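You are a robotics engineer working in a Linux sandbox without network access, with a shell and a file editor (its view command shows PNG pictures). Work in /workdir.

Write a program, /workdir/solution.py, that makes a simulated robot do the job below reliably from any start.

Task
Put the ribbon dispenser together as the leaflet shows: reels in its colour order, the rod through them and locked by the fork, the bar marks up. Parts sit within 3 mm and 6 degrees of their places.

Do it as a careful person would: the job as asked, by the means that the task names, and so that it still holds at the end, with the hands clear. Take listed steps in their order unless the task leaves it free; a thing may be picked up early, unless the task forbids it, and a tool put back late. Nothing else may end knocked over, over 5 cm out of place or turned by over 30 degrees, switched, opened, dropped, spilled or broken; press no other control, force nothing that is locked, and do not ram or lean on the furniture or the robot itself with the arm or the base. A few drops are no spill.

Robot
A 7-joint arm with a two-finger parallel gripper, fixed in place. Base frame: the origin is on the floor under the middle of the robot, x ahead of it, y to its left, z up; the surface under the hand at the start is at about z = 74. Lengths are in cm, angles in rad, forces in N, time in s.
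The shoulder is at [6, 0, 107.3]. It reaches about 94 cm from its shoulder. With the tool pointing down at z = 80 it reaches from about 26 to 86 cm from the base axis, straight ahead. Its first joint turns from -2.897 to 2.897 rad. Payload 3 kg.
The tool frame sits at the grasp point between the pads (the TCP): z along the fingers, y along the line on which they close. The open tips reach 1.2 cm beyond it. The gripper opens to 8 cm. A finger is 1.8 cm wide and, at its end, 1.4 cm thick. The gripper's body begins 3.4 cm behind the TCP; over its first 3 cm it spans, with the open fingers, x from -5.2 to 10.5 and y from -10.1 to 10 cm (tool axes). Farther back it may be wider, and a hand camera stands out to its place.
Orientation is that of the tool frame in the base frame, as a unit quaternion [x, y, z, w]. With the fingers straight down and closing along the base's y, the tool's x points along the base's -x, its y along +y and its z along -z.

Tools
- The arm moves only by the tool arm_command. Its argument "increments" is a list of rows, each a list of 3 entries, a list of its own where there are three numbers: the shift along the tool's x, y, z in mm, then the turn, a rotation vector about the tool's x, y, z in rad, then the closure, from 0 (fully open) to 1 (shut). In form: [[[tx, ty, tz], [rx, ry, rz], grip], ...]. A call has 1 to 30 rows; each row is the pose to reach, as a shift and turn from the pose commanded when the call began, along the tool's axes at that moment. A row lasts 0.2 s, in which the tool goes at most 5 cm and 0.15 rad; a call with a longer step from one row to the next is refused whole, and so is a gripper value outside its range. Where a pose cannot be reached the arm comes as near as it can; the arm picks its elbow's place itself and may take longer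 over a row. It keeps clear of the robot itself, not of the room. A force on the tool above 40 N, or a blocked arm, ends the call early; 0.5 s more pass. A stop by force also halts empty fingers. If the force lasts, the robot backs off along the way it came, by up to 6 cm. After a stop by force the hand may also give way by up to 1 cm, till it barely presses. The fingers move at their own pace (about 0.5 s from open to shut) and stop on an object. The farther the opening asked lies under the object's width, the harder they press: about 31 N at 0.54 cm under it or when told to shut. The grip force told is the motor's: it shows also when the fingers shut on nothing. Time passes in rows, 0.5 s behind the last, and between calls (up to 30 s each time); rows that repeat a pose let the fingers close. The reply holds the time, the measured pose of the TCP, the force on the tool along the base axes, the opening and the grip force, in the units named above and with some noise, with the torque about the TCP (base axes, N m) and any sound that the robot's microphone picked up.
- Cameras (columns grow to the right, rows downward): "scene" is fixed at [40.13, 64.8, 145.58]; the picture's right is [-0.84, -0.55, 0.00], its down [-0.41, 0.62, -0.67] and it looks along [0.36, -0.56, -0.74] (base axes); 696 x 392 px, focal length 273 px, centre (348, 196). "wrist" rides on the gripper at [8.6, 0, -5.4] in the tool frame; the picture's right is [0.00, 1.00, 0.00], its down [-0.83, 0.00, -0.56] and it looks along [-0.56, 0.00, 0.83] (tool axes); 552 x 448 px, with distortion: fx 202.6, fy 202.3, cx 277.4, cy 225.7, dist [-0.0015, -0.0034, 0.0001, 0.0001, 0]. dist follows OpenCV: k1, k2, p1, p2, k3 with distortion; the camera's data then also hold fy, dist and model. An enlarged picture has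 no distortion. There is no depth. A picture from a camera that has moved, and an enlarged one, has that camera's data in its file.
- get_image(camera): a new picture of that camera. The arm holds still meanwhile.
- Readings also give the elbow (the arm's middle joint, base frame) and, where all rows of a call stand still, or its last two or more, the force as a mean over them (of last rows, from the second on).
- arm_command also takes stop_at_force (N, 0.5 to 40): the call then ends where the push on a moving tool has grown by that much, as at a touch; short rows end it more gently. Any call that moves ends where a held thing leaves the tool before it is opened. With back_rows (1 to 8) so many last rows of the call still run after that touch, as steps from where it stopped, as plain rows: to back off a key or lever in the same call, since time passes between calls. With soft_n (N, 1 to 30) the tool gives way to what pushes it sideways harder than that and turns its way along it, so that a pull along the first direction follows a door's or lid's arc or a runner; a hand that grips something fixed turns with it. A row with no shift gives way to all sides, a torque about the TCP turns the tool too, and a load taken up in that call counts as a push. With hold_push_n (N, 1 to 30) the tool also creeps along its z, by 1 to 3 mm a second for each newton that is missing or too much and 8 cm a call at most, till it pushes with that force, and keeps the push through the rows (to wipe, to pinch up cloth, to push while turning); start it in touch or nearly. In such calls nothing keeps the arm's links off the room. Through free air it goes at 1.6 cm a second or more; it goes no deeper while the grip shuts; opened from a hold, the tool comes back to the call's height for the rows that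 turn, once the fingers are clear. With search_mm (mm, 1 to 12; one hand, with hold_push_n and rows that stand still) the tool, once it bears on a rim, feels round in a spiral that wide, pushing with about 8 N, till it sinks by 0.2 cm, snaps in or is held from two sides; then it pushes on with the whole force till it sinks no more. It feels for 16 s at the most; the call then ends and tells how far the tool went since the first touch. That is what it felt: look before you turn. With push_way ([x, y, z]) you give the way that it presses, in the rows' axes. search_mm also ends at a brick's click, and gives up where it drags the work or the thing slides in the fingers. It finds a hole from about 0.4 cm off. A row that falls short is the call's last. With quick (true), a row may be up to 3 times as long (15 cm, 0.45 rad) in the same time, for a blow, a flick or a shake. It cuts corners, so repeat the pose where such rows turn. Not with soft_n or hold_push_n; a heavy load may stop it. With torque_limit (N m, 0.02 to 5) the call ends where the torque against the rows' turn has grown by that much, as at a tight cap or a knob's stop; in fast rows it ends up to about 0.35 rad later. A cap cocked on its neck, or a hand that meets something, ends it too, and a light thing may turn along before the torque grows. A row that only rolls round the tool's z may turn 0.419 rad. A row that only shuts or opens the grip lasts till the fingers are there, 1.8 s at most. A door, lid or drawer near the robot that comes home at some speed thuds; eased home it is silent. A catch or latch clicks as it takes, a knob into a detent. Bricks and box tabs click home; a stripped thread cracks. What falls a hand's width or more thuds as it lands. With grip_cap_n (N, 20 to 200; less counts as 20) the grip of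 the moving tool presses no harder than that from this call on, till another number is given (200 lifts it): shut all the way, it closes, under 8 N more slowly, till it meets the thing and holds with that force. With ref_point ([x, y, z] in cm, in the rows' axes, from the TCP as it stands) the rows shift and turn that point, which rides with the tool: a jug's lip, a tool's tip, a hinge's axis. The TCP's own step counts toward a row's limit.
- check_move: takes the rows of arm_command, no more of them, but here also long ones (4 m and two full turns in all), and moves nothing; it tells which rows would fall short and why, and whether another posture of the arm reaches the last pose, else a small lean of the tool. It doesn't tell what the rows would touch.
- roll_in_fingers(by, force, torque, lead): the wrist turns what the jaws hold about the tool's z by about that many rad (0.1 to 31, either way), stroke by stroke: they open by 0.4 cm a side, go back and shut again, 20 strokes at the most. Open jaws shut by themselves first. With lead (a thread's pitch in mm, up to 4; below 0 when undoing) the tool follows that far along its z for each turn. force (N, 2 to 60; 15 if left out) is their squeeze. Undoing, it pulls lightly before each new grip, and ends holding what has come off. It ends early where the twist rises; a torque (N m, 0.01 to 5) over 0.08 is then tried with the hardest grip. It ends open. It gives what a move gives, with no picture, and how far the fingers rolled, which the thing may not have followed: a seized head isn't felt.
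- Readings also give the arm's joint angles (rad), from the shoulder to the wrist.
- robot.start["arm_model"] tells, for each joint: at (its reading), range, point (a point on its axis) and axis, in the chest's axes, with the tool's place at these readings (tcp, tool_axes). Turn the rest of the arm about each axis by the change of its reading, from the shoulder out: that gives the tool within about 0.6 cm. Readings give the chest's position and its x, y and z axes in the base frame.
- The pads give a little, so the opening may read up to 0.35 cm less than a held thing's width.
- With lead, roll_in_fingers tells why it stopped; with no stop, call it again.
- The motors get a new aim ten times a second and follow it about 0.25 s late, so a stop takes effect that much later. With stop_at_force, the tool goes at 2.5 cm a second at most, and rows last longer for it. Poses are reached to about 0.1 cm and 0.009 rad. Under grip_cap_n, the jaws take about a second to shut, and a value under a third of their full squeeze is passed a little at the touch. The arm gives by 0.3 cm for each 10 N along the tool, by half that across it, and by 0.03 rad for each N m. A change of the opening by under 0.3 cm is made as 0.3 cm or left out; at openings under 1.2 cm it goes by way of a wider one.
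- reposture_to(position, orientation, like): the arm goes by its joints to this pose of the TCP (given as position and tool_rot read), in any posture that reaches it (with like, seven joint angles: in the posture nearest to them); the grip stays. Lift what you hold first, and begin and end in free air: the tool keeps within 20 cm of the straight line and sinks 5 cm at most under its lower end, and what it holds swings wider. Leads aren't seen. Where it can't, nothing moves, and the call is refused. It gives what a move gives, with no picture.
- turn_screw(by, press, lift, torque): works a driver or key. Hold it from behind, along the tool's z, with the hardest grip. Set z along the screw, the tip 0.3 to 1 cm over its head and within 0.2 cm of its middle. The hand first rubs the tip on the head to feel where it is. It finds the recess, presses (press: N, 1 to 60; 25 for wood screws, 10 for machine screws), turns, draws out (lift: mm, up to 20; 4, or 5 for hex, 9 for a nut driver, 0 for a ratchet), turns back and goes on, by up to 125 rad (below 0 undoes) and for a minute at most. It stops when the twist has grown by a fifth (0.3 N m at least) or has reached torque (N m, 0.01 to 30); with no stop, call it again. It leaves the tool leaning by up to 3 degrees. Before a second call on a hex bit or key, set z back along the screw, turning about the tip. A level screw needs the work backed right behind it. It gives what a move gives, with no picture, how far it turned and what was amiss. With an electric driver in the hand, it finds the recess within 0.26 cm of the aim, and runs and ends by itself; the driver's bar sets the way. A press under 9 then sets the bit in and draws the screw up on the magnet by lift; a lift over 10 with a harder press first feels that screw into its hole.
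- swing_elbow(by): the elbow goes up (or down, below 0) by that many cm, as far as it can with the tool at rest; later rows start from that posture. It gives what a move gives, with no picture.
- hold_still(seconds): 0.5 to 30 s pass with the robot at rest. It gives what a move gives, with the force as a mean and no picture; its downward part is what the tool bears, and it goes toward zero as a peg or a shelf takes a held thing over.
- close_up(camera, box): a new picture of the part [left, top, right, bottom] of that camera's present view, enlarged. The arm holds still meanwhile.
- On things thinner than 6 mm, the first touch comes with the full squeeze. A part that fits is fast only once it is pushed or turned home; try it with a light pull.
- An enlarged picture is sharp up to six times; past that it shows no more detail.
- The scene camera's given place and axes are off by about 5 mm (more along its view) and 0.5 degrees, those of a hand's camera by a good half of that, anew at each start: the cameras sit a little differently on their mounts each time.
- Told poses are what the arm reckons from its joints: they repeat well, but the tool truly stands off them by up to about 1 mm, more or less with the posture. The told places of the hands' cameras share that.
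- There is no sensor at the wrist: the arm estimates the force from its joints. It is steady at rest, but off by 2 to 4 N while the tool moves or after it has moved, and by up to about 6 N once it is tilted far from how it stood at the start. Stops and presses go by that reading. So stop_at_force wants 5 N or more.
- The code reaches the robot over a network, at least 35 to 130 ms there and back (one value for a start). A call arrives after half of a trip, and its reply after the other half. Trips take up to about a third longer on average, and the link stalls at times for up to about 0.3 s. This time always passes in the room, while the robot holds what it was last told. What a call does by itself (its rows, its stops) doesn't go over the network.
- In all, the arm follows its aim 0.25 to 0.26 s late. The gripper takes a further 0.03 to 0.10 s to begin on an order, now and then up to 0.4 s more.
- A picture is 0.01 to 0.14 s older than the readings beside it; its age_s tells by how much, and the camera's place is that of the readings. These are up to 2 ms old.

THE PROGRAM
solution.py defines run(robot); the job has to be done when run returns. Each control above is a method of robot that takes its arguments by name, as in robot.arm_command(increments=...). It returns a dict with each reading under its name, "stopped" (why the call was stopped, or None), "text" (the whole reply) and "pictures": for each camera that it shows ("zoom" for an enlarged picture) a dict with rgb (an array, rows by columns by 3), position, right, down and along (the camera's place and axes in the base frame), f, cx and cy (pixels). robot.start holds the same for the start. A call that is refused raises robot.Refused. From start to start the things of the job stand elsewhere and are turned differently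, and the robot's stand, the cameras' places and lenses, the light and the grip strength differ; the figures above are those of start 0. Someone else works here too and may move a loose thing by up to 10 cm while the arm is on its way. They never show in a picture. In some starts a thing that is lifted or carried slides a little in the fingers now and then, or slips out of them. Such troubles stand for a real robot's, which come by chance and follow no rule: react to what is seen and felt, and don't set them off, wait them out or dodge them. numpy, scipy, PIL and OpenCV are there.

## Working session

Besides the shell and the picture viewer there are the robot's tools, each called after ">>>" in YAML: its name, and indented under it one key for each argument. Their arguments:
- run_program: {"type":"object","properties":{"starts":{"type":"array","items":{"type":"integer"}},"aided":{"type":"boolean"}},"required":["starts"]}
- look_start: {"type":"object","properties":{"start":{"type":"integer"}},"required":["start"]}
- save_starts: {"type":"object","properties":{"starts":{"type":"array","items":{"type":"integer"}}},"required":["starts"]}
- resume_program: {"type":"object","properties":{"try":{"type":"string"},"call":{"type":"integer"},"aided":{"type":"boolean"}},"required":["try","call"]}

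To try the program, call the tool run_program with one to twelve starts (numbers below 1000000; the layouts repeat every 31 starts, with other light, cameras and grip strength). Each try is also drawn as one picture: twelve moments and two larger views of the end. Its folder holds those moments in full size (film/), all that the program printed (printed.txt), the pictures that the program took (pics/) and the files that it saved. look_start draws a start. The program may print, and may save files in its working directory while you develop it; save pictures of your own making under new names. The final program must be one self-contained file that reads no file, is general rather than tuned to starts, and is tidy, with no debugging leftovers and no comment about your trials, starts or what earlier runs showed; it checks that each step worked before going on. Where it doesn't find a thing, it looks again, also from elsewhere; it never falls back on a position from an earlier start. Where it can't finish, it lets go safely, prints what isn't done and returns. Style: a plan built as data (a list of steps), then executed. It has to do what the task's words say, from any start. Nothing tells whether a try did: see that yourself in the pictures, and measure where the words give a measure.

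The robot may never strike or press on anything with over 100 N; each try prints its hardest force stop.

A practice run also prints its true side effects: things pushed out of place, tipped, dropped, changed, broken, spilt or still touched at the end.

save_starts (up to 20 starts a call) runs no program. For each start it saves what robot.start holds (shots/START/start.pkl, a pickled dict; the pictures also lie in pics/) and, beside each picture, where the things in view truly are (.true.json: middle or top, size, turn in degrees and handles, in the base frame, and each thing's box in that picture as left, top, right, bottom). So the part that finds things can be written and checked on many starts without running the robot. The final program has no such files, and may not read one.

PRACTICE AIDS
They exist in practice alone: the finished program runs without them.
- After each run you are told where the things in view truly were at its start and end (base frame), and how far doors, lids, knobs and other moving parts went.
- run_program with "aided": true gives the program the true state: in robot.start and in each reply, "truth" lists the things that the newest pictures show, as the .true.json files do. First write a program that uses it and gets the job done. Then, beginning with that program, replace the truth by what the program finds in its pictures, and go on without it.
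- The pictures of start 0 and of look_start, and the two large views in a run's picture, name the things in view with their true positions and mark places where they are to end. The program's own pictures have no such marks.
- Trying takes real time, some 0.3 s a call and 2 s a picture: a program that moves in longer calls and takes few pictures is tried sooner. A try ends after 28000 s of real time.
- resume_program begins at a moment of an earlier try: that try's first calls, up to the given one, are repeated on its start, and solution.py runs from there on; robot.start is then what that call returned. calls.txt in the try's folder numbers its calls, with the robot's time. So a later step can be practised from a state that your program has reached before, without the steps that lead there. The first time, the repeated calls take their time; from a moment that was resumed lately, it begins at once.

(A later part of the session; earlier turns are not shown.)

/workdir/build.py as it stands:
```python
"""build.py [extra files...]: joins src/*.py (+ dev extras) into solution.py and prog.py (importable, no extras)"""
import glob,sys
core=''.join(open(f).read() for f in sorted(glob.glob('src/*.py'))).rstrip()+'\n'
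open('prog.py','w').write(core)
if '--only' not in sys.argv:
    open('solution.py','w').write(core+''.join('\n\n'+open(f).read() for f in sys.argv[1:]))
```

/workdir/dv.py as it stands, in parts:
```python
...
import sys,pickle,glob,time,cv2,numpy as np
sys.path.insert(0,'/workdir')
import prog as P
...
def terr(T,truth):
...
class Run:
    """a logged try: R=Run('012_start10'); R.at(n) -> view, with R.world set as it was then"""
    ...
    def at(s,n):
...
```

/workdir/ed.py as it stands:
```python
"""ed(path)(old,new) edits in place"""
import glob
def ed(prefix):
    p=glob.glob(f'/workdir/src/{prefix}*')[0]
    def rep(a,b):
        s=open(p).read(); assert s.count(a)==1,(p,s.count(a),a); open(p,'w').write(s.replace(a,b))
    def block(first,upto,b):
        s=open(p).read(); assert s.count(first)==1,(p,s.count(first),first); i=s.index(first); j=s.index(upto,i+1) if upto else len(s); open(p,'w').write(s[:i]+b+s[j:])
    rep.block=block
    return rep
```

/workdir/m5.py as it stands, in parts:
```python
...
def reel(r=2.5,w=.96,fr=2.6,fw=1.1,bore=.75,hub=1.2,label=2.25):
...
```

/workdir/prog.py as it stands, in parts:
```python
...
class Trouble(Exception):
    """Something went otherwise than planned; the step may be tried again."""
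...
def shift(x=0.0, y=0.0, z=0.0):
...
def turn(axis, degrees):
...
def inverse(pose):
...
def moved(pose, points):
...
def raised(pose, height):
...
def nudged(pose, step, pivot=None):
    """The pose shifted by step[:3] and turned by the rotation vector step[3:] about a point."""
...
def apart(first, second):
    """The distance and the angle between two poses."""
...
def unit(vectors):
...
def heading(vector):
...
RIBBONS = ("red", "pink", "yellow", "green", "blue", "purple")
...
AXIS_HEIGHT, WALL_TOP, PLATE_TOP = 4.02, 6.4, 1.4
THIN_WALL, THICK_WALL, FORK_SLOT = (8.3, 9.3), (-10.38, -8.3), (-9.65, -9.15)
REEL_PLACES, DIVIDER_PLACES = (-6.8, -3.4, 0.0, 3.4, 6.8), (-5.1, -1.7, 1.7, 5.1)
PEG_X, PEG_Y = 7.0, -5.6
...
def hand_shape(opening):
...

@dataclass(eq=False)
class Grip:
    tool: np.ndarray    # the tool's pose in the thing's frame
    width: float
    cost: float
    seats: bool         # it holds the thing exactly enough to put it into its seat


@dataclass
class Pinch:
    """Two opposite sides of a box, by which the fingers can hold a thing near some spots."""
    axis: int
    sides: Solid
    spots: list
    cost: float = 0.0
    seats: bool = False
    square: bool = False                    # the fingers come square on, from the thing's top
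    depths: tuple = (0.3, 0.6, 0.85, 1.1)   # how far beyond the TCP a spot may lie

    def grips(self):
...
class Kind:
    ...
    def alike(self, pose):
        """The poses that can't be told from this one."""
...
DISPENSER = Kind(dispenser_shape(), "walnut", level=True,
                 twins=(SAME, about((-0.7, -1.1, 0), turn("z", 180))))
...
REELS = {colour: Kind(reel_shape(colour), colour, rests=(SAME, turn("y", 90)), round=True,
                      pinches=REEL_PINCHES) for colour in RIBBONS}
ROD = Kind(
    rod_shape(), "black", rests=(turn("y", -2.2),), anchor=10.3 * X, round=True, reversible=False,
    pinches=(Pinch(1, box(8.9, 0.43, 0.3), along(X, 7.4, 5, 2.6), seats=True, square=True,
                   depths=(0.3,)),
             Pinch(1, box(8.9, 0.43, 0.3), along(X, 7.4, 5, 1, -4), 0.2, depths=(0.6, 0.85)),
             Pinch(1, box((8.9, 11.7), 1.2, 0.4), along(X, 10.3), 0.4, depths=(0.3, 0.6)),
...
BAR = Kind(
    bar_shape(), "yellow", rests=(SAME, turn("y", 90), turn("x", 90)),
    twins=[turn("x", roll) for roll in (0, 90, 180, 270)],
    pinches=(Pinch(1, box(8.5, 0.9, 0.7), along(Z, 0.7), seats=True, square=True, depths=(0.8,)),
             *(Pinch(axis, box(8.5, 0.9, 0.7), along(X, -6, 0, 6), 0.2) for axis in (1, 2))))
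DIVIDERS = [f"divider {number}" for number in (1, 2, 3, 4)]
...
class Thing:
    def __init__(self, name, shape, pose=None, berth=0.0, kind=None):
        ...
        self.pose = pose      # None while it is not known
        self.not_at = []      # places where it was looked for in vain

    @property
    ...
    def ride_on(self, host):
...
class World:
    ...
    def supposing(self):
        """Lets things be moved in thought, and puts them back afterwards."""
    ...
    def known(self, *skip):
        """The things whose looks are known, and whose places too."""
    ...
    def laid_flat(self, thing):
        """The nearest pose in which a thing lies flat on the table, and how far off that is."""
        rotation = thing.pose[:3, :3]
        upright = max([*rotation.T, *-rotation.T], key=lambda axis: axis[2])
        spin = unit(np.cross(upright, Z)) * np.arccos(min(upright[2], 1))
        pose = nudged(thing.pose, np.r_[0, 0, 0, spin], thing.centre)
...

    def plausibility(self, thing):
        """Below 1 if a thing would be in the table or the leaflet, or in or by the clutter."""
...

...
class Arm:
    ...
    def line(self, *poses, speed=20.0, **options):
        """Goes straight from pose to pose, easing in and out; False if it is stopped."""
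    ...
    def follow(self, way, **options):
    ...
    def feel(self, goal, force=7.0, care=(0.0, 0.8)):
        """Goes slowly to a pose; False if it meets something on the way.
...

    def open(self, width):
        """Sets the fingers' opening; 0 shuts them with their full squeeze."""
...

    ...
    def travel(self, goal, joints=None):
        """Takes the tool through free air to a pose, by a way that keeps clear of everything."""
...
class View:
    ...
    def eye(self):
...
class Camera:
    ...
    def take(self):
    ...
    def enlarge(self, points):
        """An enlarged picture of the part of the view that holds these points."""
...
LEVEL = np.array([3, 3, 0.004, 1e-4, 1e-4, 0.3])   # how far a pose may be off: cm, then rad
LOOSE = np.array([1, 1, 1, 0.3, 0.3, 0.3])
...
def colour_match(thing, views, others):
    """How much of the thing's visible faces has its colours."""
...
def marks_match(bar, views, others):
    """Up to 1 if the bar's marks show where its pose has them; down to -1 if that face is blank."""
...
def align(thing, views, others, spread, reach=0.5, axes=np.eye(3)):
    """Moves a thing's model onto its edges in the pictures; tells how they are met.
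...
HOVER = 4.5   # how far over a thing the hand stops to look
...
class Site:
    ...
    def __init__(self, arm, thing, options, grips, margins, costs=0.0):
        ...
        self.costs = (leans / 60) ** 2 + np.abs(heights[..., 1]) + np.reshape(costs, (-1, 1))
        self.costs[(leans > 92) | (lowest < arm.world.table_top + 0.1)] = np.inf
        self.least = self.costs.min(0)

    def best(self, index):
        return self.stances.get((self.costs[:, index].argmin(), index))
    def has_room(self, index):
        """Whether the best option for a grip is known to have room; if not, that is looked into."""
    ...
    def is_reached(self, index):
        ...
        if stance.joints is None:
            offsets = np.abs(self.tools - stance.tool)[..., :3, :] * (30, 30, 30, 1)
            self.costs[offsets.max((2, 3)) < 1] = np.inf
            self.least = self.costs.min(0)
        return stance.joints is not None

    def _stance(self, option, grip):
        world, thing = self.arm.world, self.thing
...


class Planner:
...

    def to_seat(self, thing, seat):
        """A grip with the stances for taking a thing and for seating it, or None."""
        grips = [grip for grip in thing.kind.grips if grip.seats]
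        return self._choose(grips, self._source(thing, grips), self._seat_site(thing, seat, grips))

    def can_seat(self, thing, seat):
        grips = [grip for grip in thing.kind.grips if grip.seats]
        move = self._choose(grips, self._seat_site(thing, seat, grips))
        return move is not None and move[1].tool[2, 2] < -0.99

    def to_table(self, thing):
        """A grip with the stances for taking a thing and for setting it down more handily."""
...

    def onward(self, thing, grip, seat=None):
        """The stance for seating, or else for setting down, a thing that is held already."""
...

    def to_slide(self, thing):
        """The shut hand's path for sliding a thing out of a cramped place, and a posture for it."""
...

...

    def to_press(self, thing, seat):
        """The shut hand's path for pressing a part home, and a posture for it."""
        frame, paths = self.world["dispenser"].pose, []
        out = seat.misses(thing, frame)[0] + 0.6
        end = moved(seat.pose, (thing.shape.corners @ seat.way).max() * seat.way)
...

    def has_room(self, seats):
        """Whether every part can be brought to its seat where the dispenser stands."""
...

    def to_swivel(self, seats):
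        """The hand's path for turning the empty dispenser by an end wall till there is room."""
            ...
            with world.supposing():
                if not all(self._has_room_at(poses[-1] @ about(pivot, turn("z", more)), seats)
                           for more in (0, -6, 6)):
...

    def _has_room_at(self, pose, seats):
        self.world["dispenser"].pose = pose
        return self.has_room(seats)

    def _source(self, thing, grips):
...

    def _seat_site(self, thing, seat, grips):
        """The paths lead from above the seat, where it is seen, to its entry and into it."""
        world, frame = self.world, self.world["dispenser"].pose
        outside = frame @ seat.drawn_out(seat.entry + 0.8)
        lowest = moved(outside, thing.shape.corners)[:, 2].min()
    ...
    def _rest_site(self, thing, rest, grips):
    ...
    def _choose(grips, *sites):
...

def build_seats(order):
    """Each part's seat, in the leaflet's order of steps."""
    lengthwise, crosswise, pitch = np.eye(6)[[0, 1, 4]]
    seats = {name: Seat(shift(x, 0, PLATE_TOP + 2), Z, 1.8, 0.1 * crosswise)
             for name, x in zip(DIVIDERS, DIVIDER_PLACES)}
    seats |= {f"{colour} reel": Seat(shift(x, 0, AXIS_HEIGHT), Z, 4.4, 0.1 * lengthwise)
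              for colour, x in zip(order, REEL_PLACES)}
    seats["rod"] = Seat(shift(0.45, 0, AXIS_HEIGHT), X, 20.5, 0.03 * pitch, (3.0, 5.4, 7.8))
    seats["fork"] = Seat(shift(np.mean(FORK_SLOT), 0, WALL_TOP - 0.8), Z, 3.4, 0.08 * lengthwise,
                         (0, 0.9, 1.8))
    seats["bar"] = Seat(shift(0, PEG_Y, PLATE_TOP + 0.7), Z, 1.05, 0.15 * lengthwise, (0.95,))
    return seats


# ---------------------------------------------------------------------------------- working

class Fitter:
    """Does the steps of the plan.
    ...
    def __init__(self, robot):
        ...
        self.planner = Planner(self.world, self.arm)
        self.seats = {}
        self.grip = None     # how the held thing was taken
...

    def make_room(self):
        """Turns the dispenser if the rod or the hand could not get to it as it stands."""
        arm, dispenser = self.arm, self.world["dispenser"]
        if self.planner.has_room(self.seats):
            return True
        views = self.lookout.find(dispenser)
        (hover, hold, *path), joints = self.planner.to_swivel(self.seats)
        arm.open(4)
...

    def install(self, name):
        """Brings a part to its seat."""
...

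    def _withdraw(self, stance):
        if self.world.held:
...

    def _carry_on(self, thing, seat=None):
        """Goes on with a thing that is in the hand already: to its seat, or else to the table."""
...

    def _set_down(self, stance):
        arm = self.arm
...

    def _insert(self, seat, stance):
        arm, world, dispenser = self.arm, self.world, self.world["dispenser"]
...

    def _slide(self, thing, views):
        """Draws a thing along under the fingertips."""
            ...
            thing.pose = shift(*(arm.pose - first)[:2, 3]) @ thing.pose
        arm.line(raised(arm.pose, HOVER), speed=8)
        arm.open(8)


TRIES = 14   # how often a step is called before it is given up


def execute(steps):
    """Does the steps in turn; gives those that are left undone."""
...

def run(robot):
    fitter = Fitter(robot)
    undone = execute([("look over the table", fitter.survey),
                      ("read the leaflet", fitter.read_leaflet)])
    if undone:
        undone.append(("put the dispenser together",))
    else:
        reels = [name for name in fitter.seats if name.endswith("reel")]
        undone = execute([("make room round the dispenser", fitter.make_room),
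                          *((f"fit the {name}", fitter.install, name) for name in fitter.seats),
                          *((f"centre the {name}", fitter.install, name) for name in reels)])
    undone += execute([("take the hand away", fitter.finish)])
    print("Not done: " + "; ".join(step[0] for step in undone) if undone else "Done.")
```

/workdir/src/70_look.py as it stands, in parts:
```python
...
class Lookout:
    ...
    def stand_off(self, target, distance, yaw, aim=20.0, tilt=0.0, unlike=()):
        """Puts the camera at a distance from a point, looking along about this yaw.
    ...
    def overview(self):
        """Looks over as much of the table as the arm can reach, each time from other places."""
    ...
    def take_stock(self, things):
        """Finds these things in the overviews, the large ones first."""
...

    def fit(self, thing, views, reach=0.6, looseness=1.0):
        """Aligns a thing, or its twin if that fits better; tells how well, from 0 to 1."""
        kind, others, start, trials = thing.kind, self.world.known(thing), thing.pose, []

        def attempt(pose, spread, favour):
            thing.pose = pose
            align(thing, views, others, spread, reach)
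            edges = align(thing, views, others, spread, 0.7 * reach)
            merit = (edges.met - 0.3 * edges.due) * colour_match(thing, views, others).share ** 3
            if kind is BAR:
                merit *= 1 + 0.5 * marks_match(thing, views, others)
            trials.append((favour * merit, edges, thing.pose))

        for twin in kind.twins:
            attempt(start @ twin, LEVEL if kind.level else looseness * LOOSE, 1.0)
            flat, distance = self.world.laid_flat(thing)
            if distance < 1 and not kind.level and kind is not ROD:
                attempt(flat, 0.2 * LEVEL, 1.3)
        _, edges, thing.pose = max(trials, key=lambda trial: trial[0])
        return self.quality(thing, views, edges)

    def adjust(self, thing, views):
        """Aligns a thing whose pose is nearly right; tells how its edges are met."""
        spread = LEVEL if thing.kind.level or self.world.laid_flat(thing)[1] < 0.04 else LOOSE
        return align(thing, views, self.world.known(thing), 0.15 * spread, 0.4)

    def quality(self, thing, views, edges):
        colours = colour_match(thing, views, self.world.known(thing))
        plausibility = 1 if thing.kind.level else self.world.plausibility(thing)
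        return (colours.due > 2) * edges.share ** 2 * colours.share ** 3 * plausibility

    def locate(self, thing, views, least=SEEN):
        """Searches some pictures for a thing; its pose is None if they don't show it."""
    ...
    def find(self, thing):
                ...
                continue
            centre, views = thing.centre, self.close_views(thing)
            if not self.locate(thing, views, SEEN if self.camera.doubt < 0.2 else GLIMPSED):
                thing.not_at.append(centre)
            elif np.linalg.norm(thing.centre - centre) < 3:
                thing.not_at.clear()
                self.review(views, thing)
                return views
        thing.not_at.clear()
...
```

```bash
cd /workdir && cat > /tmp/e.py <<'E'
import sys,re; sys.path.insert(0,'/workdir')
from ed import ed
r=ed('30')
r('''        self.not_at = []      # places where it was looked for in vain
''','''        self.seat = None      # where it belongs, if it is a part of the dispenser
        self.not_at = []      # places where it was looked for in vain
        self.not_by = []      # poses of the tool at which it could not be taken
''')
r('''        rotation = thing.pose[:3, :3]
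        upright = max([*rotation.T, *-rotation.T], key=lambda axis: axis[2])
        spin =''','''        up = thing.pose[2, :3]
        lying = np.sign(up) * (np.abs(up) == np.abs(up).max())
        if thing.kind.round and abs(up[0]) < 0.7:
            lying = unit(np.r_[thing.kind.rests[0][2, 0], unit(up[1:])])
        upright = thing.pose[:3, :3] @ lying
        spin =''')
r('''    def plausibility(self''','''    def misses(self, thing):
        """How far a part is drawn out of its seat, how far aside, and by what angle turned."""
        seat, local = thing.seat, inverse(self["dispenser"].pose) @ thing.pose
        offset = local[:3, 3] - seat.pose[:3, 3]
        axes = 1 if thing.kind.round else 3
        cosine = max(np.diag(pose)[:axes].min() for pose in thing.kind.alike(local))
        return (offset @ seat.way, np.linalg.norm(np.cross(offset, seat.way)),
                np.degrees(np.arccos(min(cosine, 1))))

    def is_guided(self, thing, aside, angle):
        """Whether a part has entered its seat, and lies along it within these limits."""
        if thing.seat is None or self["dispenser"].pose is None:
            return False
        misses = self.misses(thing)
        return -0.6 < misses[0] < thing.seat.entry and misses[1] < aside and misses[2] < angle

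    def plausibility(self''')
r=ed('70')
r.block('    def fit(self','    def adjust','''    def fit(self, thing, views, reach=0.6, looseness=1.0):
        """Aligns a thing with some pictures; tells how well it fits, from 0 to 1.

        Its twins are tried too, and it is rather taken to lie flat or in its seat than nearly so."""
        world, kind, seat, trials = self.world, thing.kind, thing.seat, []
        others, start = world.known(thing), world.laid_flat(thing)[0] if kind.level else thing.pose

        def attempt(pose, spread, favour=1.0, axes=np.eye(3)):
            thing.pose = pose
            align(thing, views, others, spread, reach, axes)
            edges = align(thing, views, others, spread, 0.7 * reach, axes)
            merit = (edges.met - 0.3 * edges.due) * colour_match(thing, views, others).share ** 3
            if kind is BAR:
                merit *= 1 + 0.7 * marks_match(thing, views, others)
            trials.append((favour * merit, edges, thing.pose))

        for twin in kind.twins:
            attempt(start @ twin, LEVEL if kind.level else looseness * LOOSE)
            flat, distance = world.laid_flat(thing)
            if distance < 1 and not kind.level:
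                attempt(flat, 0.2 * LEVEL, 1.3)
        for thing.pose in [trial[2] for trial in trials] + [start]:
            if world.is_guided(thing, 1.3, 10):
                frame = world["dispenser"].pose
                for out in (world.misses(thing)[0], 0):
                    attempt(frame @ seat.drawn_out(out), seat.spread, 1.4, frame[:3, :3])
                break
        print('   ',[round(float(t[0]),1) for t in trials])
        _, edges, thing.pose = max(trials, key=lambda trial: trial[0])
        return self.quality(thing, views, edges)

''')
r('''            centre, views = thing.centre, self.close_views(thing)
''','''            centre, views = thing.centre, self.close_views(thing)
            self.review(views, thing)
''')
r('''                thing.not_at.clear()
                self.review(views, thing)
''','''                thing.not_at.clear()
''')
r=ed('80')
r.block('@dataclass\nclass Seat','@dataclass\nclass Stance','''@dataclass
class Seat:
    """Where a part belongs in the dispenser's frame, and how it gets there."""
    pose: np.ndarray           # never turned
    way: np.ndarray            # the direction from which it comes
    entry: float               # so far out it first meets its guides
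    play: float                # how far they let it stray
    wiggle: np.ndarray         # the tool's shift and turn from one try at going in to the next
    releases: tuple = (0.0,)   # so far out it may be let go, to be pressed home afterwards

    def drawn_out(self, distance):
        return shift(*(distance * self.way)) @ self.pose

    @property
    def spread(self):
        return np.r_[np.maximum(self.way, self.play), np.full(3, self.play / 10)]


''')
r('''        self.costs[(leans > 92) | (lowest < arm.world.table_top + 0.1)] = np.inf
''','''        self.costs[(leans > 92) | (lowest < arm.world.table_top + 0.1)] = np.inf
        for tool in thing.not_by:
            self.costs[self._near(tool, 1, 15)] += 0.6
''')
r('''            offsets = np.abs(self.tools - stance.tool)[..., :3, :] * (30, 30, 30, 1)
            self.costs[offsets.max((2, 3)) < 1] = np.inf
''','''            self.costs[self._near(stance.tool, 1, 2)] = np.inf
''')
r('''    def _stance(self, option''','''    def _near(self, tool, distance, angle):
        limits = np.r_[np.full(3, np.radians(angle)), distance]
        return np.all(np.abs(self.tools - tool) < limits, axis=(2, 3))

    def _stance(self, option''')
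r('def to_seat(self, thing, seat):','def to_seat(self, thing):')
r('self._source(thing, grips), self._seat_site(thing, seat, grips))','self._source(thing, grips), self._seat_site(thing, grips))')
r('def can_seat(self, thing, seat):','def can_seat(self, thing):')
r('move = self._choose(grips, self._seat_site(thing, seat, grips))','move = self._choose(grips, self._seat_site(thing, grips))')
r.block('    def onward','    def to_slide','''    def on_to_seat(self, thing, grip):
        """The stance for seating a thing that is held already, or None."""
        move = self._choose([grip], self._seat_site(thing, [grip]))
        return move and move[1]

    def on_to_table(self, thing, grip):
        """The stance for setting down a thing that is held already; at worst just as it hangs."""
        hanging = turn("y", 180) @ inverse(grip.tool)
        corners = np.vstack([thing.shape.corners, moved(grip.tool, hand_shape(0.5).corners)])
        for rest in (*thing.kind.rests, raised(hanging, 0.3 - moved(hanging, corners)[:, 2].min())):
            if move := self._choose([grip], self._rest_site(thing, rest, [grip])):
                return move[1]
        raise Trouble(f"there is no way to set the {thing.name} down")

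''')
r('def to_press(self, thing, seat):','def to_press(self, thing):')
r('''        frame, paths = self.world["dispenser"].pose, []
        out = seat.misses(thing, frame)[0] + 0.6''','''        frame, seat, paths = self.world["dispenser"].pose, thing.seat, []
        out = self.world.misses(thing)[0] + 0.6''')
r.block('    def has_room(self, seats)','    def to_swivel','''    def has_room(self, parts):
        """Whether every part can be brought to its seat where the dispenser stands."""
        dispenser = self.world["dispenser"]
        with self.world.supposing():
            for part in parts:
                part.pose = dispenser.pose @ part.seat.pose
                part.ride_on(dispenser)
            for part in reversed(parts):
                if not self.can_seat(part):
                    return False
                part.pose = None
        return True

''')
r('def to_swivel(self, seats)','def to_swivel(self, parts)')
r('turn("z", more)), seats)','turn("z", more)), parts)')
r('''    def _has_room_at(self, pose, seats):
        self.world["dispenser"].pose = pose
        return self.has_room(seats)''','''    def _has_room_at(self, pose, parts):
        self.world["dispenser"].pose = pose
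        return self.has_room(parts)''')
r('def _seat_site(self, thing, seat, grips):','def _seat_site(self, thing, grips):')
r('''        world, frame = self.world, self.world["dispenser"].pose
        outside =''','''        world, frame, seat = self.world, self.world["dispenser"].pose, thing.seat
        outside =''')
r.block('def build_seats',None,'''def build_seats(order):
    """Each part's seat, in the leaflet's order of steps."""
    lengthwise, crosswise, pitch = np.eye(6)[[0, 1, 4]]
    seats = {name: Seat(shift(x, 0, PLATE_TOP + 2), Z, 1.8, 0.05, 0.1 * (lengthwise + crosswise))
             for name, x in zip(DIVIDERS, DIVIDER_PLACES)}
    seats |= {f"{colour} reel": Seat(shift(x, 0, AXIS_HEIGHT), Z, 4.4, 0.3, 0.15 * lengthwise)
              for colour, x in zip(order, REEL_PLACES)}
    seats["rod"] = Seat(shift(0.45, 0, AXIS_HEIGHT), X, 20.5, 0.002, 0.03 * pitch, (3, 5.4, 7.8))
    seats["fork"] = Seat(shift(np.mean(FORK_SLOT), 0, WALL_TOP - 0.8), Z, 3.4, 0.02,
                         0.15 * lengthwise, (0, 0.9, 1.8))
    seats["bar"] = Seat(shift(0, PEG_Y, PLATE_TOP + 0.7), Z, 1.05, 0.03, 0.15 * lengthwise, (0.95,))
    return seats


''')
r=ed('40')
r('''    def open(self, width):''','''    def feel_round(self, way):
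        """Rubs what the hand holds round a rim till it sinks in, and pushes it on that way."""
        self.follow([self.pose] * 3, hold_push_n=8, search_mm=4,
                    push_way=(way @ self.pose[:3, :3]).tolist())

    def open(self, width):''')
r=ed('90')
r.block('        self.seats = {}','    def make_room','''        self.parts = []      # the things that are to be fitted, in the leaflet's order
        self.grip = None     # how the held thing was taken
        self.pressed = []    # the parts that have been pressed since they were last taken

    def survey(self):
        things = [thing for thing in self.world.things.values() if thing.kind]
        self.lookout.overview()
        self.lookout.take_stock([thing for thing in things if thing.kind.level])
        self.lookout.calibrate()
        self.lookout.take_stock([thing for thing in things if thing.kind is not DISPENSER])
        return True

    def read_leaflet(self):
        for name, seat in build_seats(self.lookout.read_order()).items():
            self.world[name].seat = seat
            self.parts.append(self.world[name])
        return True

''')
r('''        if self.planner.has_room(self.seats):
            return True''','''        if any(part.host for part in self.parts) or self.planner.has_room(self.parts):
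            return True''')
r('to_swivel(self.seats)','to_swivel(self.parts)')
r.block('    def install','    def _withdraw','''    def install(self, part):
        """Brings a part to its seat."""
        world, planner = self.world, self.planner
        if world.held:
            self._carry_on(world.held is part)
            return False
        views = self._inspect(part)
        (out, aside, _), presses = world.misses(part), self.pressed.count(part)
        guided = world.is_guided(part, 0.7, 4.5) and out < max(part.seat.releases) + 1.5
        sunk = out < (0.25 if presses else 0.15)
        if guided and sunk and aside < 0.2:
            part.ride_on(world["dispenser"])
            return True
        if guided and not sunk and presses < 2:
            self._press(part)
        elif guided and sunk and part.kind in REELS.values():
            self._centre(part, views)
        elif self._is_locked(part):
            raise Trouble(f"the {part.name} is out of its place, and locked there")
        elif move := planner.to_seat(part):
            self._take(part, views, *move[:2])
            self._insert(move[2])
        elif move := planner.to_table(part):
            self._take(part, views, *move[:2])
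            self._set_down(move[2])
        else:
            self._slide(part, views)
        return False

    def finish(self):
        """Lets go of what the hand holds, and takes the hand away."""
        if self.world.held:
            self._carry_on(False)
        self.lookout.stand_off(self.world.hub, 40, heading(self.world.hub))
        return True

    # Ways of handling a part

    def _inspect(self, part):
        """Finds a part, and gives the pictures."""
        dispenser = self.world["dispenser"]
        if dispenser.pose is None:
            self.lookout.find(dispenser)
        part.ride_on(None)
        return self.lookout.find(part)

    def _is_locked(self, part):
        """Whether the rod goes through a part, or the fork holds it."""
        locks = [self.world["rod"], self.world["fork"]]
        return any(lock.host for lock in locks if self.parts.index(lock) > self.parts.index(part))

    def _grasp(self, part, views, grip, stance):
        arm, world, planned = self.arm, self.world, part.pose
        arm.open(stance.opening)
        arm.travel(stance.path[0], stance.joints)
        self.lookout.confirm(part, views)
        wanted = part.pose @ inverse(planned) @ stance.tool
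        tool = raised(wanted, max(0, stance.tool[2, 3] + 0.08 - stance.room - wanted[2, 3]))
        arrived = arm.line(shift(*(HOVER * stance.out)) @ tool) and arm.feel(tool)
        if arrived:
            arm.open(0)
        if not arrived or abs(arm.opening + 0.05 - grip.width) > 0.33:
            self._withdraw(stance)
            raise Trouble(f"the fingers didn't close on the {part.name}")
        world.held, self.grip = part, grip
        world.grip = inverse(tool) @ wanted @ inverse(grip.tool)

    def _take(self, part, views, grip, stance):
        """Grasps a part and lifts it; if it sticks in its seat, it is drawn out of that first."""
        arm = self.arm
        part.not_by.append(stance.tool)
        self._grasp(part, views, grip, stance)
        self.pressed = [other for other in self.pressed if other is not part]
        tool, path = arm.pose, [arm.pose]
        if part.kind is ROD and self.world.is_guided(part, 2.5, 12):
            frame = self.world["dispenser"].pose
            hole = moved(frame, (np.mean(THIN_WALL), 0, AXIS_HEIGHT))
            level = nudged(tool, np.r_[0, 0, 0, np.cross(part.pose[:3, 0], frame[:3, 0])], hole)
            length = part.seat.entry + 1 - self.world.misses(part)[0]
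            path += [level, shift(*(length * frame[:3, 0])) @ level]
        for pose in (*path[1:], raised(path[-1], HOVER)):
            if not arm.feel(pose, 9, care=(HOVER - 1, HOVER - 0.5)):
                arm.feel(raised(arm.pose, tool[2, 3] - arm.pose[2, 3]))
                self._withdraw(stance)
                raise Trouble(f"the {part.name} is caught")
        part.not_by.clear()

''')
r.block('    def _carry_on','    def _set_down','''    def _carry_on(self, to_seat):
        """Goes on with a thing that is in the hand already: to its seat, or else to the table."""
        thing = self.world.held
        to_seat = to_seat and self.grip.seats
        self.grip = Grip(inverse(self.world.grip), self.grip.width, 0, False)
        if to_seat and (stance := self.planner.on_to_seat(thing, self.grip)):
            self._insert(stance)
        else:
            self._set_down(self.planner.on_to_table(thing, self.grip))

''')
r.block('    def _insert','    def _slide','''    def _insert(self, stance):
        arm, world, dispenser = self.arm, self.world, self.world["dispenser"]
        part, seat = world.held, world.held.seat
        _, over, outside, inside = (inverse(dispenser.pose) @ pose @ inverse(self.grip.tool)
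                                    for pose in stance.path)
        release = (inside[:3, 3] - seat.pose[:3, 3]) @ seat.way

        def tool(pose, wiggles=0):
            return dispenser.pose @ nudged(pose @ inverse(world.grip), wiggles * seat.wiggle)

        def is_in():
            part.pose = arm.pose @ world.grip
            return world.misses(part)[0] < max(seat.releases) + 0.5

        arm.travel(stance.path[0], stance.joints)
        view = self.camera.take()
        self.lookout.check_grip(view)
        self.lookout.check_dispenser(view)
        slid, turned = apart(inverse(world.grip), self.grip.tool)
        if slid > 0.4 or turned > 8:
            raise Trouble(f"the {part.name} has slid in the fingers")
        arm.line(tool(over), tool(outside), speed=10)
        view = self.camera.enlarge(np.vstack([moved(dispenser.pose @ pose, part.shape.corners)
                                              for pose in (outside, seat.pose)]))
        self.lookout.check_grip(view, 0.6)
        if seat.way[2]:
            align(dispenser, [view], world.known(dispenser), 0.03 * LEVEL, 0.24)
        beyond = 0.2 * (release == 0)
        rim = seat.entry - release + beyond
        for wiggles in (0, 1, -1, 2, -2):
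            arm.line(tool(outside, wiggles), speed=8)
            arm.feel(tool(shift(*(-beyond * seat.way)) @ inside, wiggles), care=(rim - 1.8, rim))
            if not is_in() and seat.way[2]:
                arm.feel_round(-seat.way)
            if is_in():
                return self._withdraw(stance)
            arm.line(tool(outside, wiggles), speed=8)
        arm.line(tool(over), speed=8)
        raise Trouble(f"the {part.name} doesn't go in")

    def _centre(self, reel, views):
        """Moves a reel along the trough to the middle of its cradle."""
        arm, frame = self.arm, self.world["dispenser"].pose
        move = self.planner.to_seat(reel)
        if move is None:
            raise Trouble(f"there is no way to get at the {reel.name}")
        self._grasp(reel, views, *move[:2])
        offset = ((frame @ reel.seat.pose)[:3, 3] - reel.centre) @ frame[:3, 0]
        arm.feel(raised(shift(*(offset * frame[:3, 0])) @ arm.pose, 0.08), 12)
        self._withdraw(move[1])

    def _press(self, part):
        arm, dispenser = self.arm, self.world["dispenser"]
        force = 20 if part in self.pressed else 8
        self.pressed.append(part)
        (hover, start, home), joints = self.planner.to_press(part)
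        arm.travel(hover, joints)
        arm.open(0)
        self.lookout.check_dispenser(self.camera.take())
        beyond = shift(*(-0.04 * force * dispenser.pose[:3, :3] @ part.seat.way)) @ home
        if arm.feel(start):
            arm.feel(beyond, force, care=(0, 1.5))
            part.pose = shift(*(arm.pose - home)[:3, 3]) @ dispenser.pose @ part.seat.pose
        arm.line(start, hover, speed=8)

''')
r('''        arm.line(raised(arm.pose, HOVER), speed=8)
        arm.open(8)

''','''        arm.line(raised(arm.pose, HOVER), speed=8)

''')
r('TRIES = 14   # how often a step is called before it is given up','''TRIES = 14   # how often a step is called before it is given up
ROUNDS = 3   # how often the plan is gone through, checking what is done and doing what is not''')
r.block('def run(robot)',None,'''def run(robot):
    fitter = Fitter(robot)
    undone = execute([("look over the table", fitter.survey),
                      ("read the leaflet", fitter.read_leaflet)])
    if undone:
        undone.append(("put the dispenser together",))
    else:
        reels = [part for part in fitter.parts if part.kind in REELS.values()]
        plan = [("make room round the dispenser", fitter.make_room),
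                *((f"fit the {part.name}", fitter.install, part) for part in fitter.parts),
                *((f"centre the {reel.name}", fitter.install, reel) for reel in reels)]
        for _ in range(ROUNDS):
            undone = execute(plan)
            if not undone:
                break
    undone += execute([("take the hand away", fitter.finish)])
    print("Not done: " + "; ".join(step[0] for step in undone) if undone else "Done.")
''')
E
python3 /tmp/e.py && python3 build.py --only && cat >> dv.py <<'E'
def seated(W):
    for k,s in build_seats(RIBBONS[:5]).items(): W[k].seat=s
E
cat > /tmp/r.py <<'E'
import sys; sys.path.insert(0,'/workdir')
from dv import *
for run,ns,name in [('015_start0',(341,343),'rod'),('015_start0',(330,332),'rod'),('015_start6',(352,354),'rod'),('015_start6',(383,385),'rod'),('015_start7',(360,362),'rod'),('015_start7',(376,378),'rod'),('015_start7',(486,488),'fork'),('015_start7',(497,499),'fork'),('015_start0',(286,288),'blue reel')]:
    R=Run(run); W=R.world; seated(W); R.at(ns[1]); V=[R.view(n) for n in ns]; T=W[name]; R.look.review(V,T); R.look.locate(T,V); print(run,name,terr(T,R.truth).round(2),np.array(W.misses(T)))
E
python3 /tmp/r.py
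```

```text
    [3.7, 3.4, 3.4]
    [3.8, 3.4, 3.4]
015_start0 rod 0.24 [0.165 0.333 2.751]
    [7.2, 9.4, 0.2]
    [7.2, 9.4, 0.2]
015_start0 rod 0.12 [2.753 0.    0.002]
    [5.0, 6.9, 6.9]
    [2.7, 6.9, 6.9]
    [4.6, 6.8, 6.9]
015_start6 rod 0.13 [-0.018  0.     0.001]
    [5.6, 7.3, 7.3]
015_start6 rod 0.1 [0.132 0.    0.001]
    [5.5, 15.5]
015_start7 rod 0.13 [-53.875  14.609  23.087]
    [14.3, 16.7]
015_start7 rod 0.13 [-57.958  11.784  31.332]
    [7.3, 0.4, 10.2, 10.2]
015_start7 fork 0.03 [0.023 0.034 0.034]
    [7.6, 0.2, 9.0, 8.9]
015_start7 fork 0.02 [0.008 0.048 0.044]
    [10.6, 14.5, 14.4]
    [10.9, 14.6, 14.4]
    [10.7, 14.4, 14.4]
015_start0 blue reel 0.16 [0.149 0.091 1.152]
```

```bash
cd /workdir && ls && wc -l src/*.py && cat hook.py && cat build.py && cat ed.py
```

```text
build.py
cal.pkl
cal0.py
collect.py
dev.py
dv.py
ed.py
hook.py
lg.sh
lib0.py
m1.py
m2.py
m3.py
m4.py
m5.py
mont.py
pics
prog.py
runs
shots
solution.py
src
start0
summ.py
t1.py
t2.py
t3.py
t4.py
t5.py
worlds.pkl
   100 src/10_geom.py
   294 src/20_shapes.py
   122 src/25_kinds.py
   163 src/30_world.py
   244 src/40_arm.py
   235 src/50_view.py
   312 src/60_fit.py
   291 src/70_look.py
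   320 src/80_plan.py
   278 src/90_work.py
  2359 total
import pickle,time,traceback,os
_run=run
def run(robot):
    np.set_printoptions(precision=2,suppress=True,linewidth=200)
    f=open('log.txt','w'); S=dict(n=0,t=0,truth=[],F=None); snaps=[]; T0=time.time()
    def log(*a): print('%4d %5.0f'%(S['n'],S['t']),*a,file=f,flush=True)
    class Proxy:
        start=robot.start; Refused=robot.Refused
        def __getattr__(s,name):
            def call(**k):
                r=getattr(robot,name)(**k); S['n']+=1; S['t']=r.get('time_s',S['t'])
                if name in('get_image','close_up'):
                    T=r.get('truth') or []; S['truth']=T['things'] if isinstance(T,dict) else T
                    F=S['F']; W=F.world; r['pictures']['zoom' if name=='close_up' else 'wrist']['n']=S['n']
                    snaps.append(dict(n=S['n'],opening=F.arm.opening,pose=F.arm.pose,joints=F.arm.joints,held=W.held and W.held.name,grip=W.grip,error=F.camera.error,offset=F.camera.offset,wood=F.camera.wood,poses={t.name:t.pose for t in W.things.values() if t.kind},hosts=[t.name for t in W.things.values() if t.host],truth=S['truth'],pic={k:v for k,v in r['pictures']['zoom' if name=='close_up' else 'wrist'].items() if k!='rgb'}))
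                if r.get('stopped'): log('     stopped:',r['stopped'][:90],r['position'],r['ft_force'])
                return r
            return call
    def err(t,pose=None):
        pose=t.pose if pose is None else pose
        if pose is None: return 'None'
        key={'divi':'divider','disp':'n disp'}.get(t.name[:4],'n reel' if 'reel' in t.name else t.name)
        c=moved(pose,t.shape.centre); cand=[x for x in S['truth'] if key in x['name']]
        if not cand: return str(c)
        x=min(cand,key=lambda x:np.linalg.norm(c-x['centre'])); return '%s err%s'%(c,c-x['centre'])
    def wrap(cls,name,after=None,before=None):
        g=getattr(cls,name)
        def w(s,*a,**k):
            if before and (m:=before(s,*a,**k)): log(m)
            try: r=g(s,*a,**k)
            except Trouble as e:
                if not hasattr(e,'seen'): log('!!',name,e); e.seen=1
                raise
            if after:
                m=after(s,r,*a,**k)
                if m: log(m)
            return r
        setattr(cls,name,w)
    def st(x): t=x.tool; return '%.0f/%.0f r%.2f'%(np.degrees(np.arcsin(-t[2,0])),np.degrees(np.arcsin(t[2,1])),x.room)
    def q(s,r,t,v,e): S['q']='q%.2f(e%.2f)'%(r,e.share); S.setdefault('qs',[]).append((round(r,2),round(e.share,2)))
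    def loc(s,r,t,v,*a):
        qs=S.pop('qs',[]); b='q%.2f(e%.2f)/%d'%(*max(qs or [(0,0)]),len(qs)); S['b']=b
        return None if r else '  not located %s %s in %s'%(t.name,b,[x.picture.get('n') for x in v][:3])
    wrap(Lookout,'quality',q)
    wrap(Lookout,'find',lambda s,r,t:'  find %s %s %s %s'%(t.name,err(t),S.get('fb'),[x.picture.get('n') for x in r]))
    wrap(Lookout,'review',before=lambda s,*a:S.update(fb=S['b']))
    wrap(Lookout,'close_views',lambda s,r,t:S.update(qs=[]))
    wrap(Lookout,'locate',loc)
    wrap(Lookout,'confirm',lambda s,r,t,v:'  confirm %s %s'%(err(t),S['q']))
    def g(s,r,v,*a):
        d=step_between(inverse(S['F'].grip.tool),s.world.grip); return '  grip %s %s %s %s'%(d[:3],np.degrees(d[3:]).round(1),S['q'],err(s.world.held).split('err')[-1])
    wrap(Lookout,'check_grip',g)
    wrap(Lookout,'check_dispenser',lambda s,r,*a:'  disp %s yaw %.2f %s'%(s.world['dispenser'].pose[:3,3],heading(s.world['dispenser'].pose[:3,0]),S['q']))
    wrap(Lookout,'calibrate',lambda s,r:'calibrated %s table %.2f'%(step_between(SAME,s.camera.error)*(1,1,1,57,57,57),s.world.table_top))
    wrap(Lookout,'take_stock',lambda s,r,t:'stock, missing %s'%[x.name for x in t if x.pose is None])
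    wrap(Lookout,'read_order',lambda s,r:'order %s'%r)
    wrap(Seat,'misses',lambda s,r,t,fr:'  misses %s %s'%(np.array(r),(inverse(fr)@t.pose)[:3,3]-s.pose[:3,3]) if r[1]<3 else None)
    wrap(Fitter,'install',before=lambda s,n:'INSTALL '+n)
    wrap(Fitter,'_take',lambda s,r,*a,**k:'  took %.2f'%s.arm.opening,lambda s,t,v,g,x,**k:'  take w%.2f c%.1f %s'%(g.width,g.cost,st(x)))
    wrap(Fitter,'_insert',before=lambda s,seat,x:'  insert '+st(x))
    wrap(Fitter,'_set_down',before=lambda s,x:'  set down %s %s'%(st(x),x.tool[:3,3]))
    for n in('_centre','_press','_slide','make_room','finish','survey'): wrap(Fitter,n,before=lambda s,*a,n=n:'  '+n)
    init=Fitter.__init__
    def keep(s,r): S['F']=s; init(s,r)
    Fitter.__init__=keep
    try: _run(Proxy())
    except Exception: log(traceback.format_exc()); print(traceback.format_exc()[-600:])
    W=S['F'].world
    pickle.dump(dict(snaps=snaps,world={T.name:(T.pose,None if T.kind else [s.corners for s in T.shape.solids]) for T in W.things.values()}),open('snaps.pkl','wb'))
    print('calls',S['n'],'pictures',len(snaps),'robot s',round(S['t']),'real s',round(time.time()-T0))
"""build.py [extra files...]: joins src/*.py (+ dev extras) into solution.py and prog.py (importable, no extras)"""
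import glob,sys
core=''.join(open(f).read() for f in sorted(glob.glob('src/*.py'))).rstrip()+'\n'
open('prog.py','w').write(core)
if '--only' not in sys.argv:
    open('solution.py','w').write(core+''.join('\n\n'+open(f).read() for f in sys.argv[1:]))
"""ed(path)(old,new) edits in place"""
import glob
def ed(prefix):
    p=glob.glob(f'/workdir/src/{prefix}*')[0]
    def rep(a,b):
        s=open(p).read(); assert s.count(a)==1,(p,s.count(a),a); open(p,'w').write(s.replace(a,b))
    def block(first,upto,b):
        s=open(p).read(); assert s.count(first)==1,(p,s.count(first),first); i=s.index(first); j=s.index(upto,i+1) if upto else len(s); open(p,'w').write(s[:i]+b+s[j:])
    rep.block=block
    return rep
```

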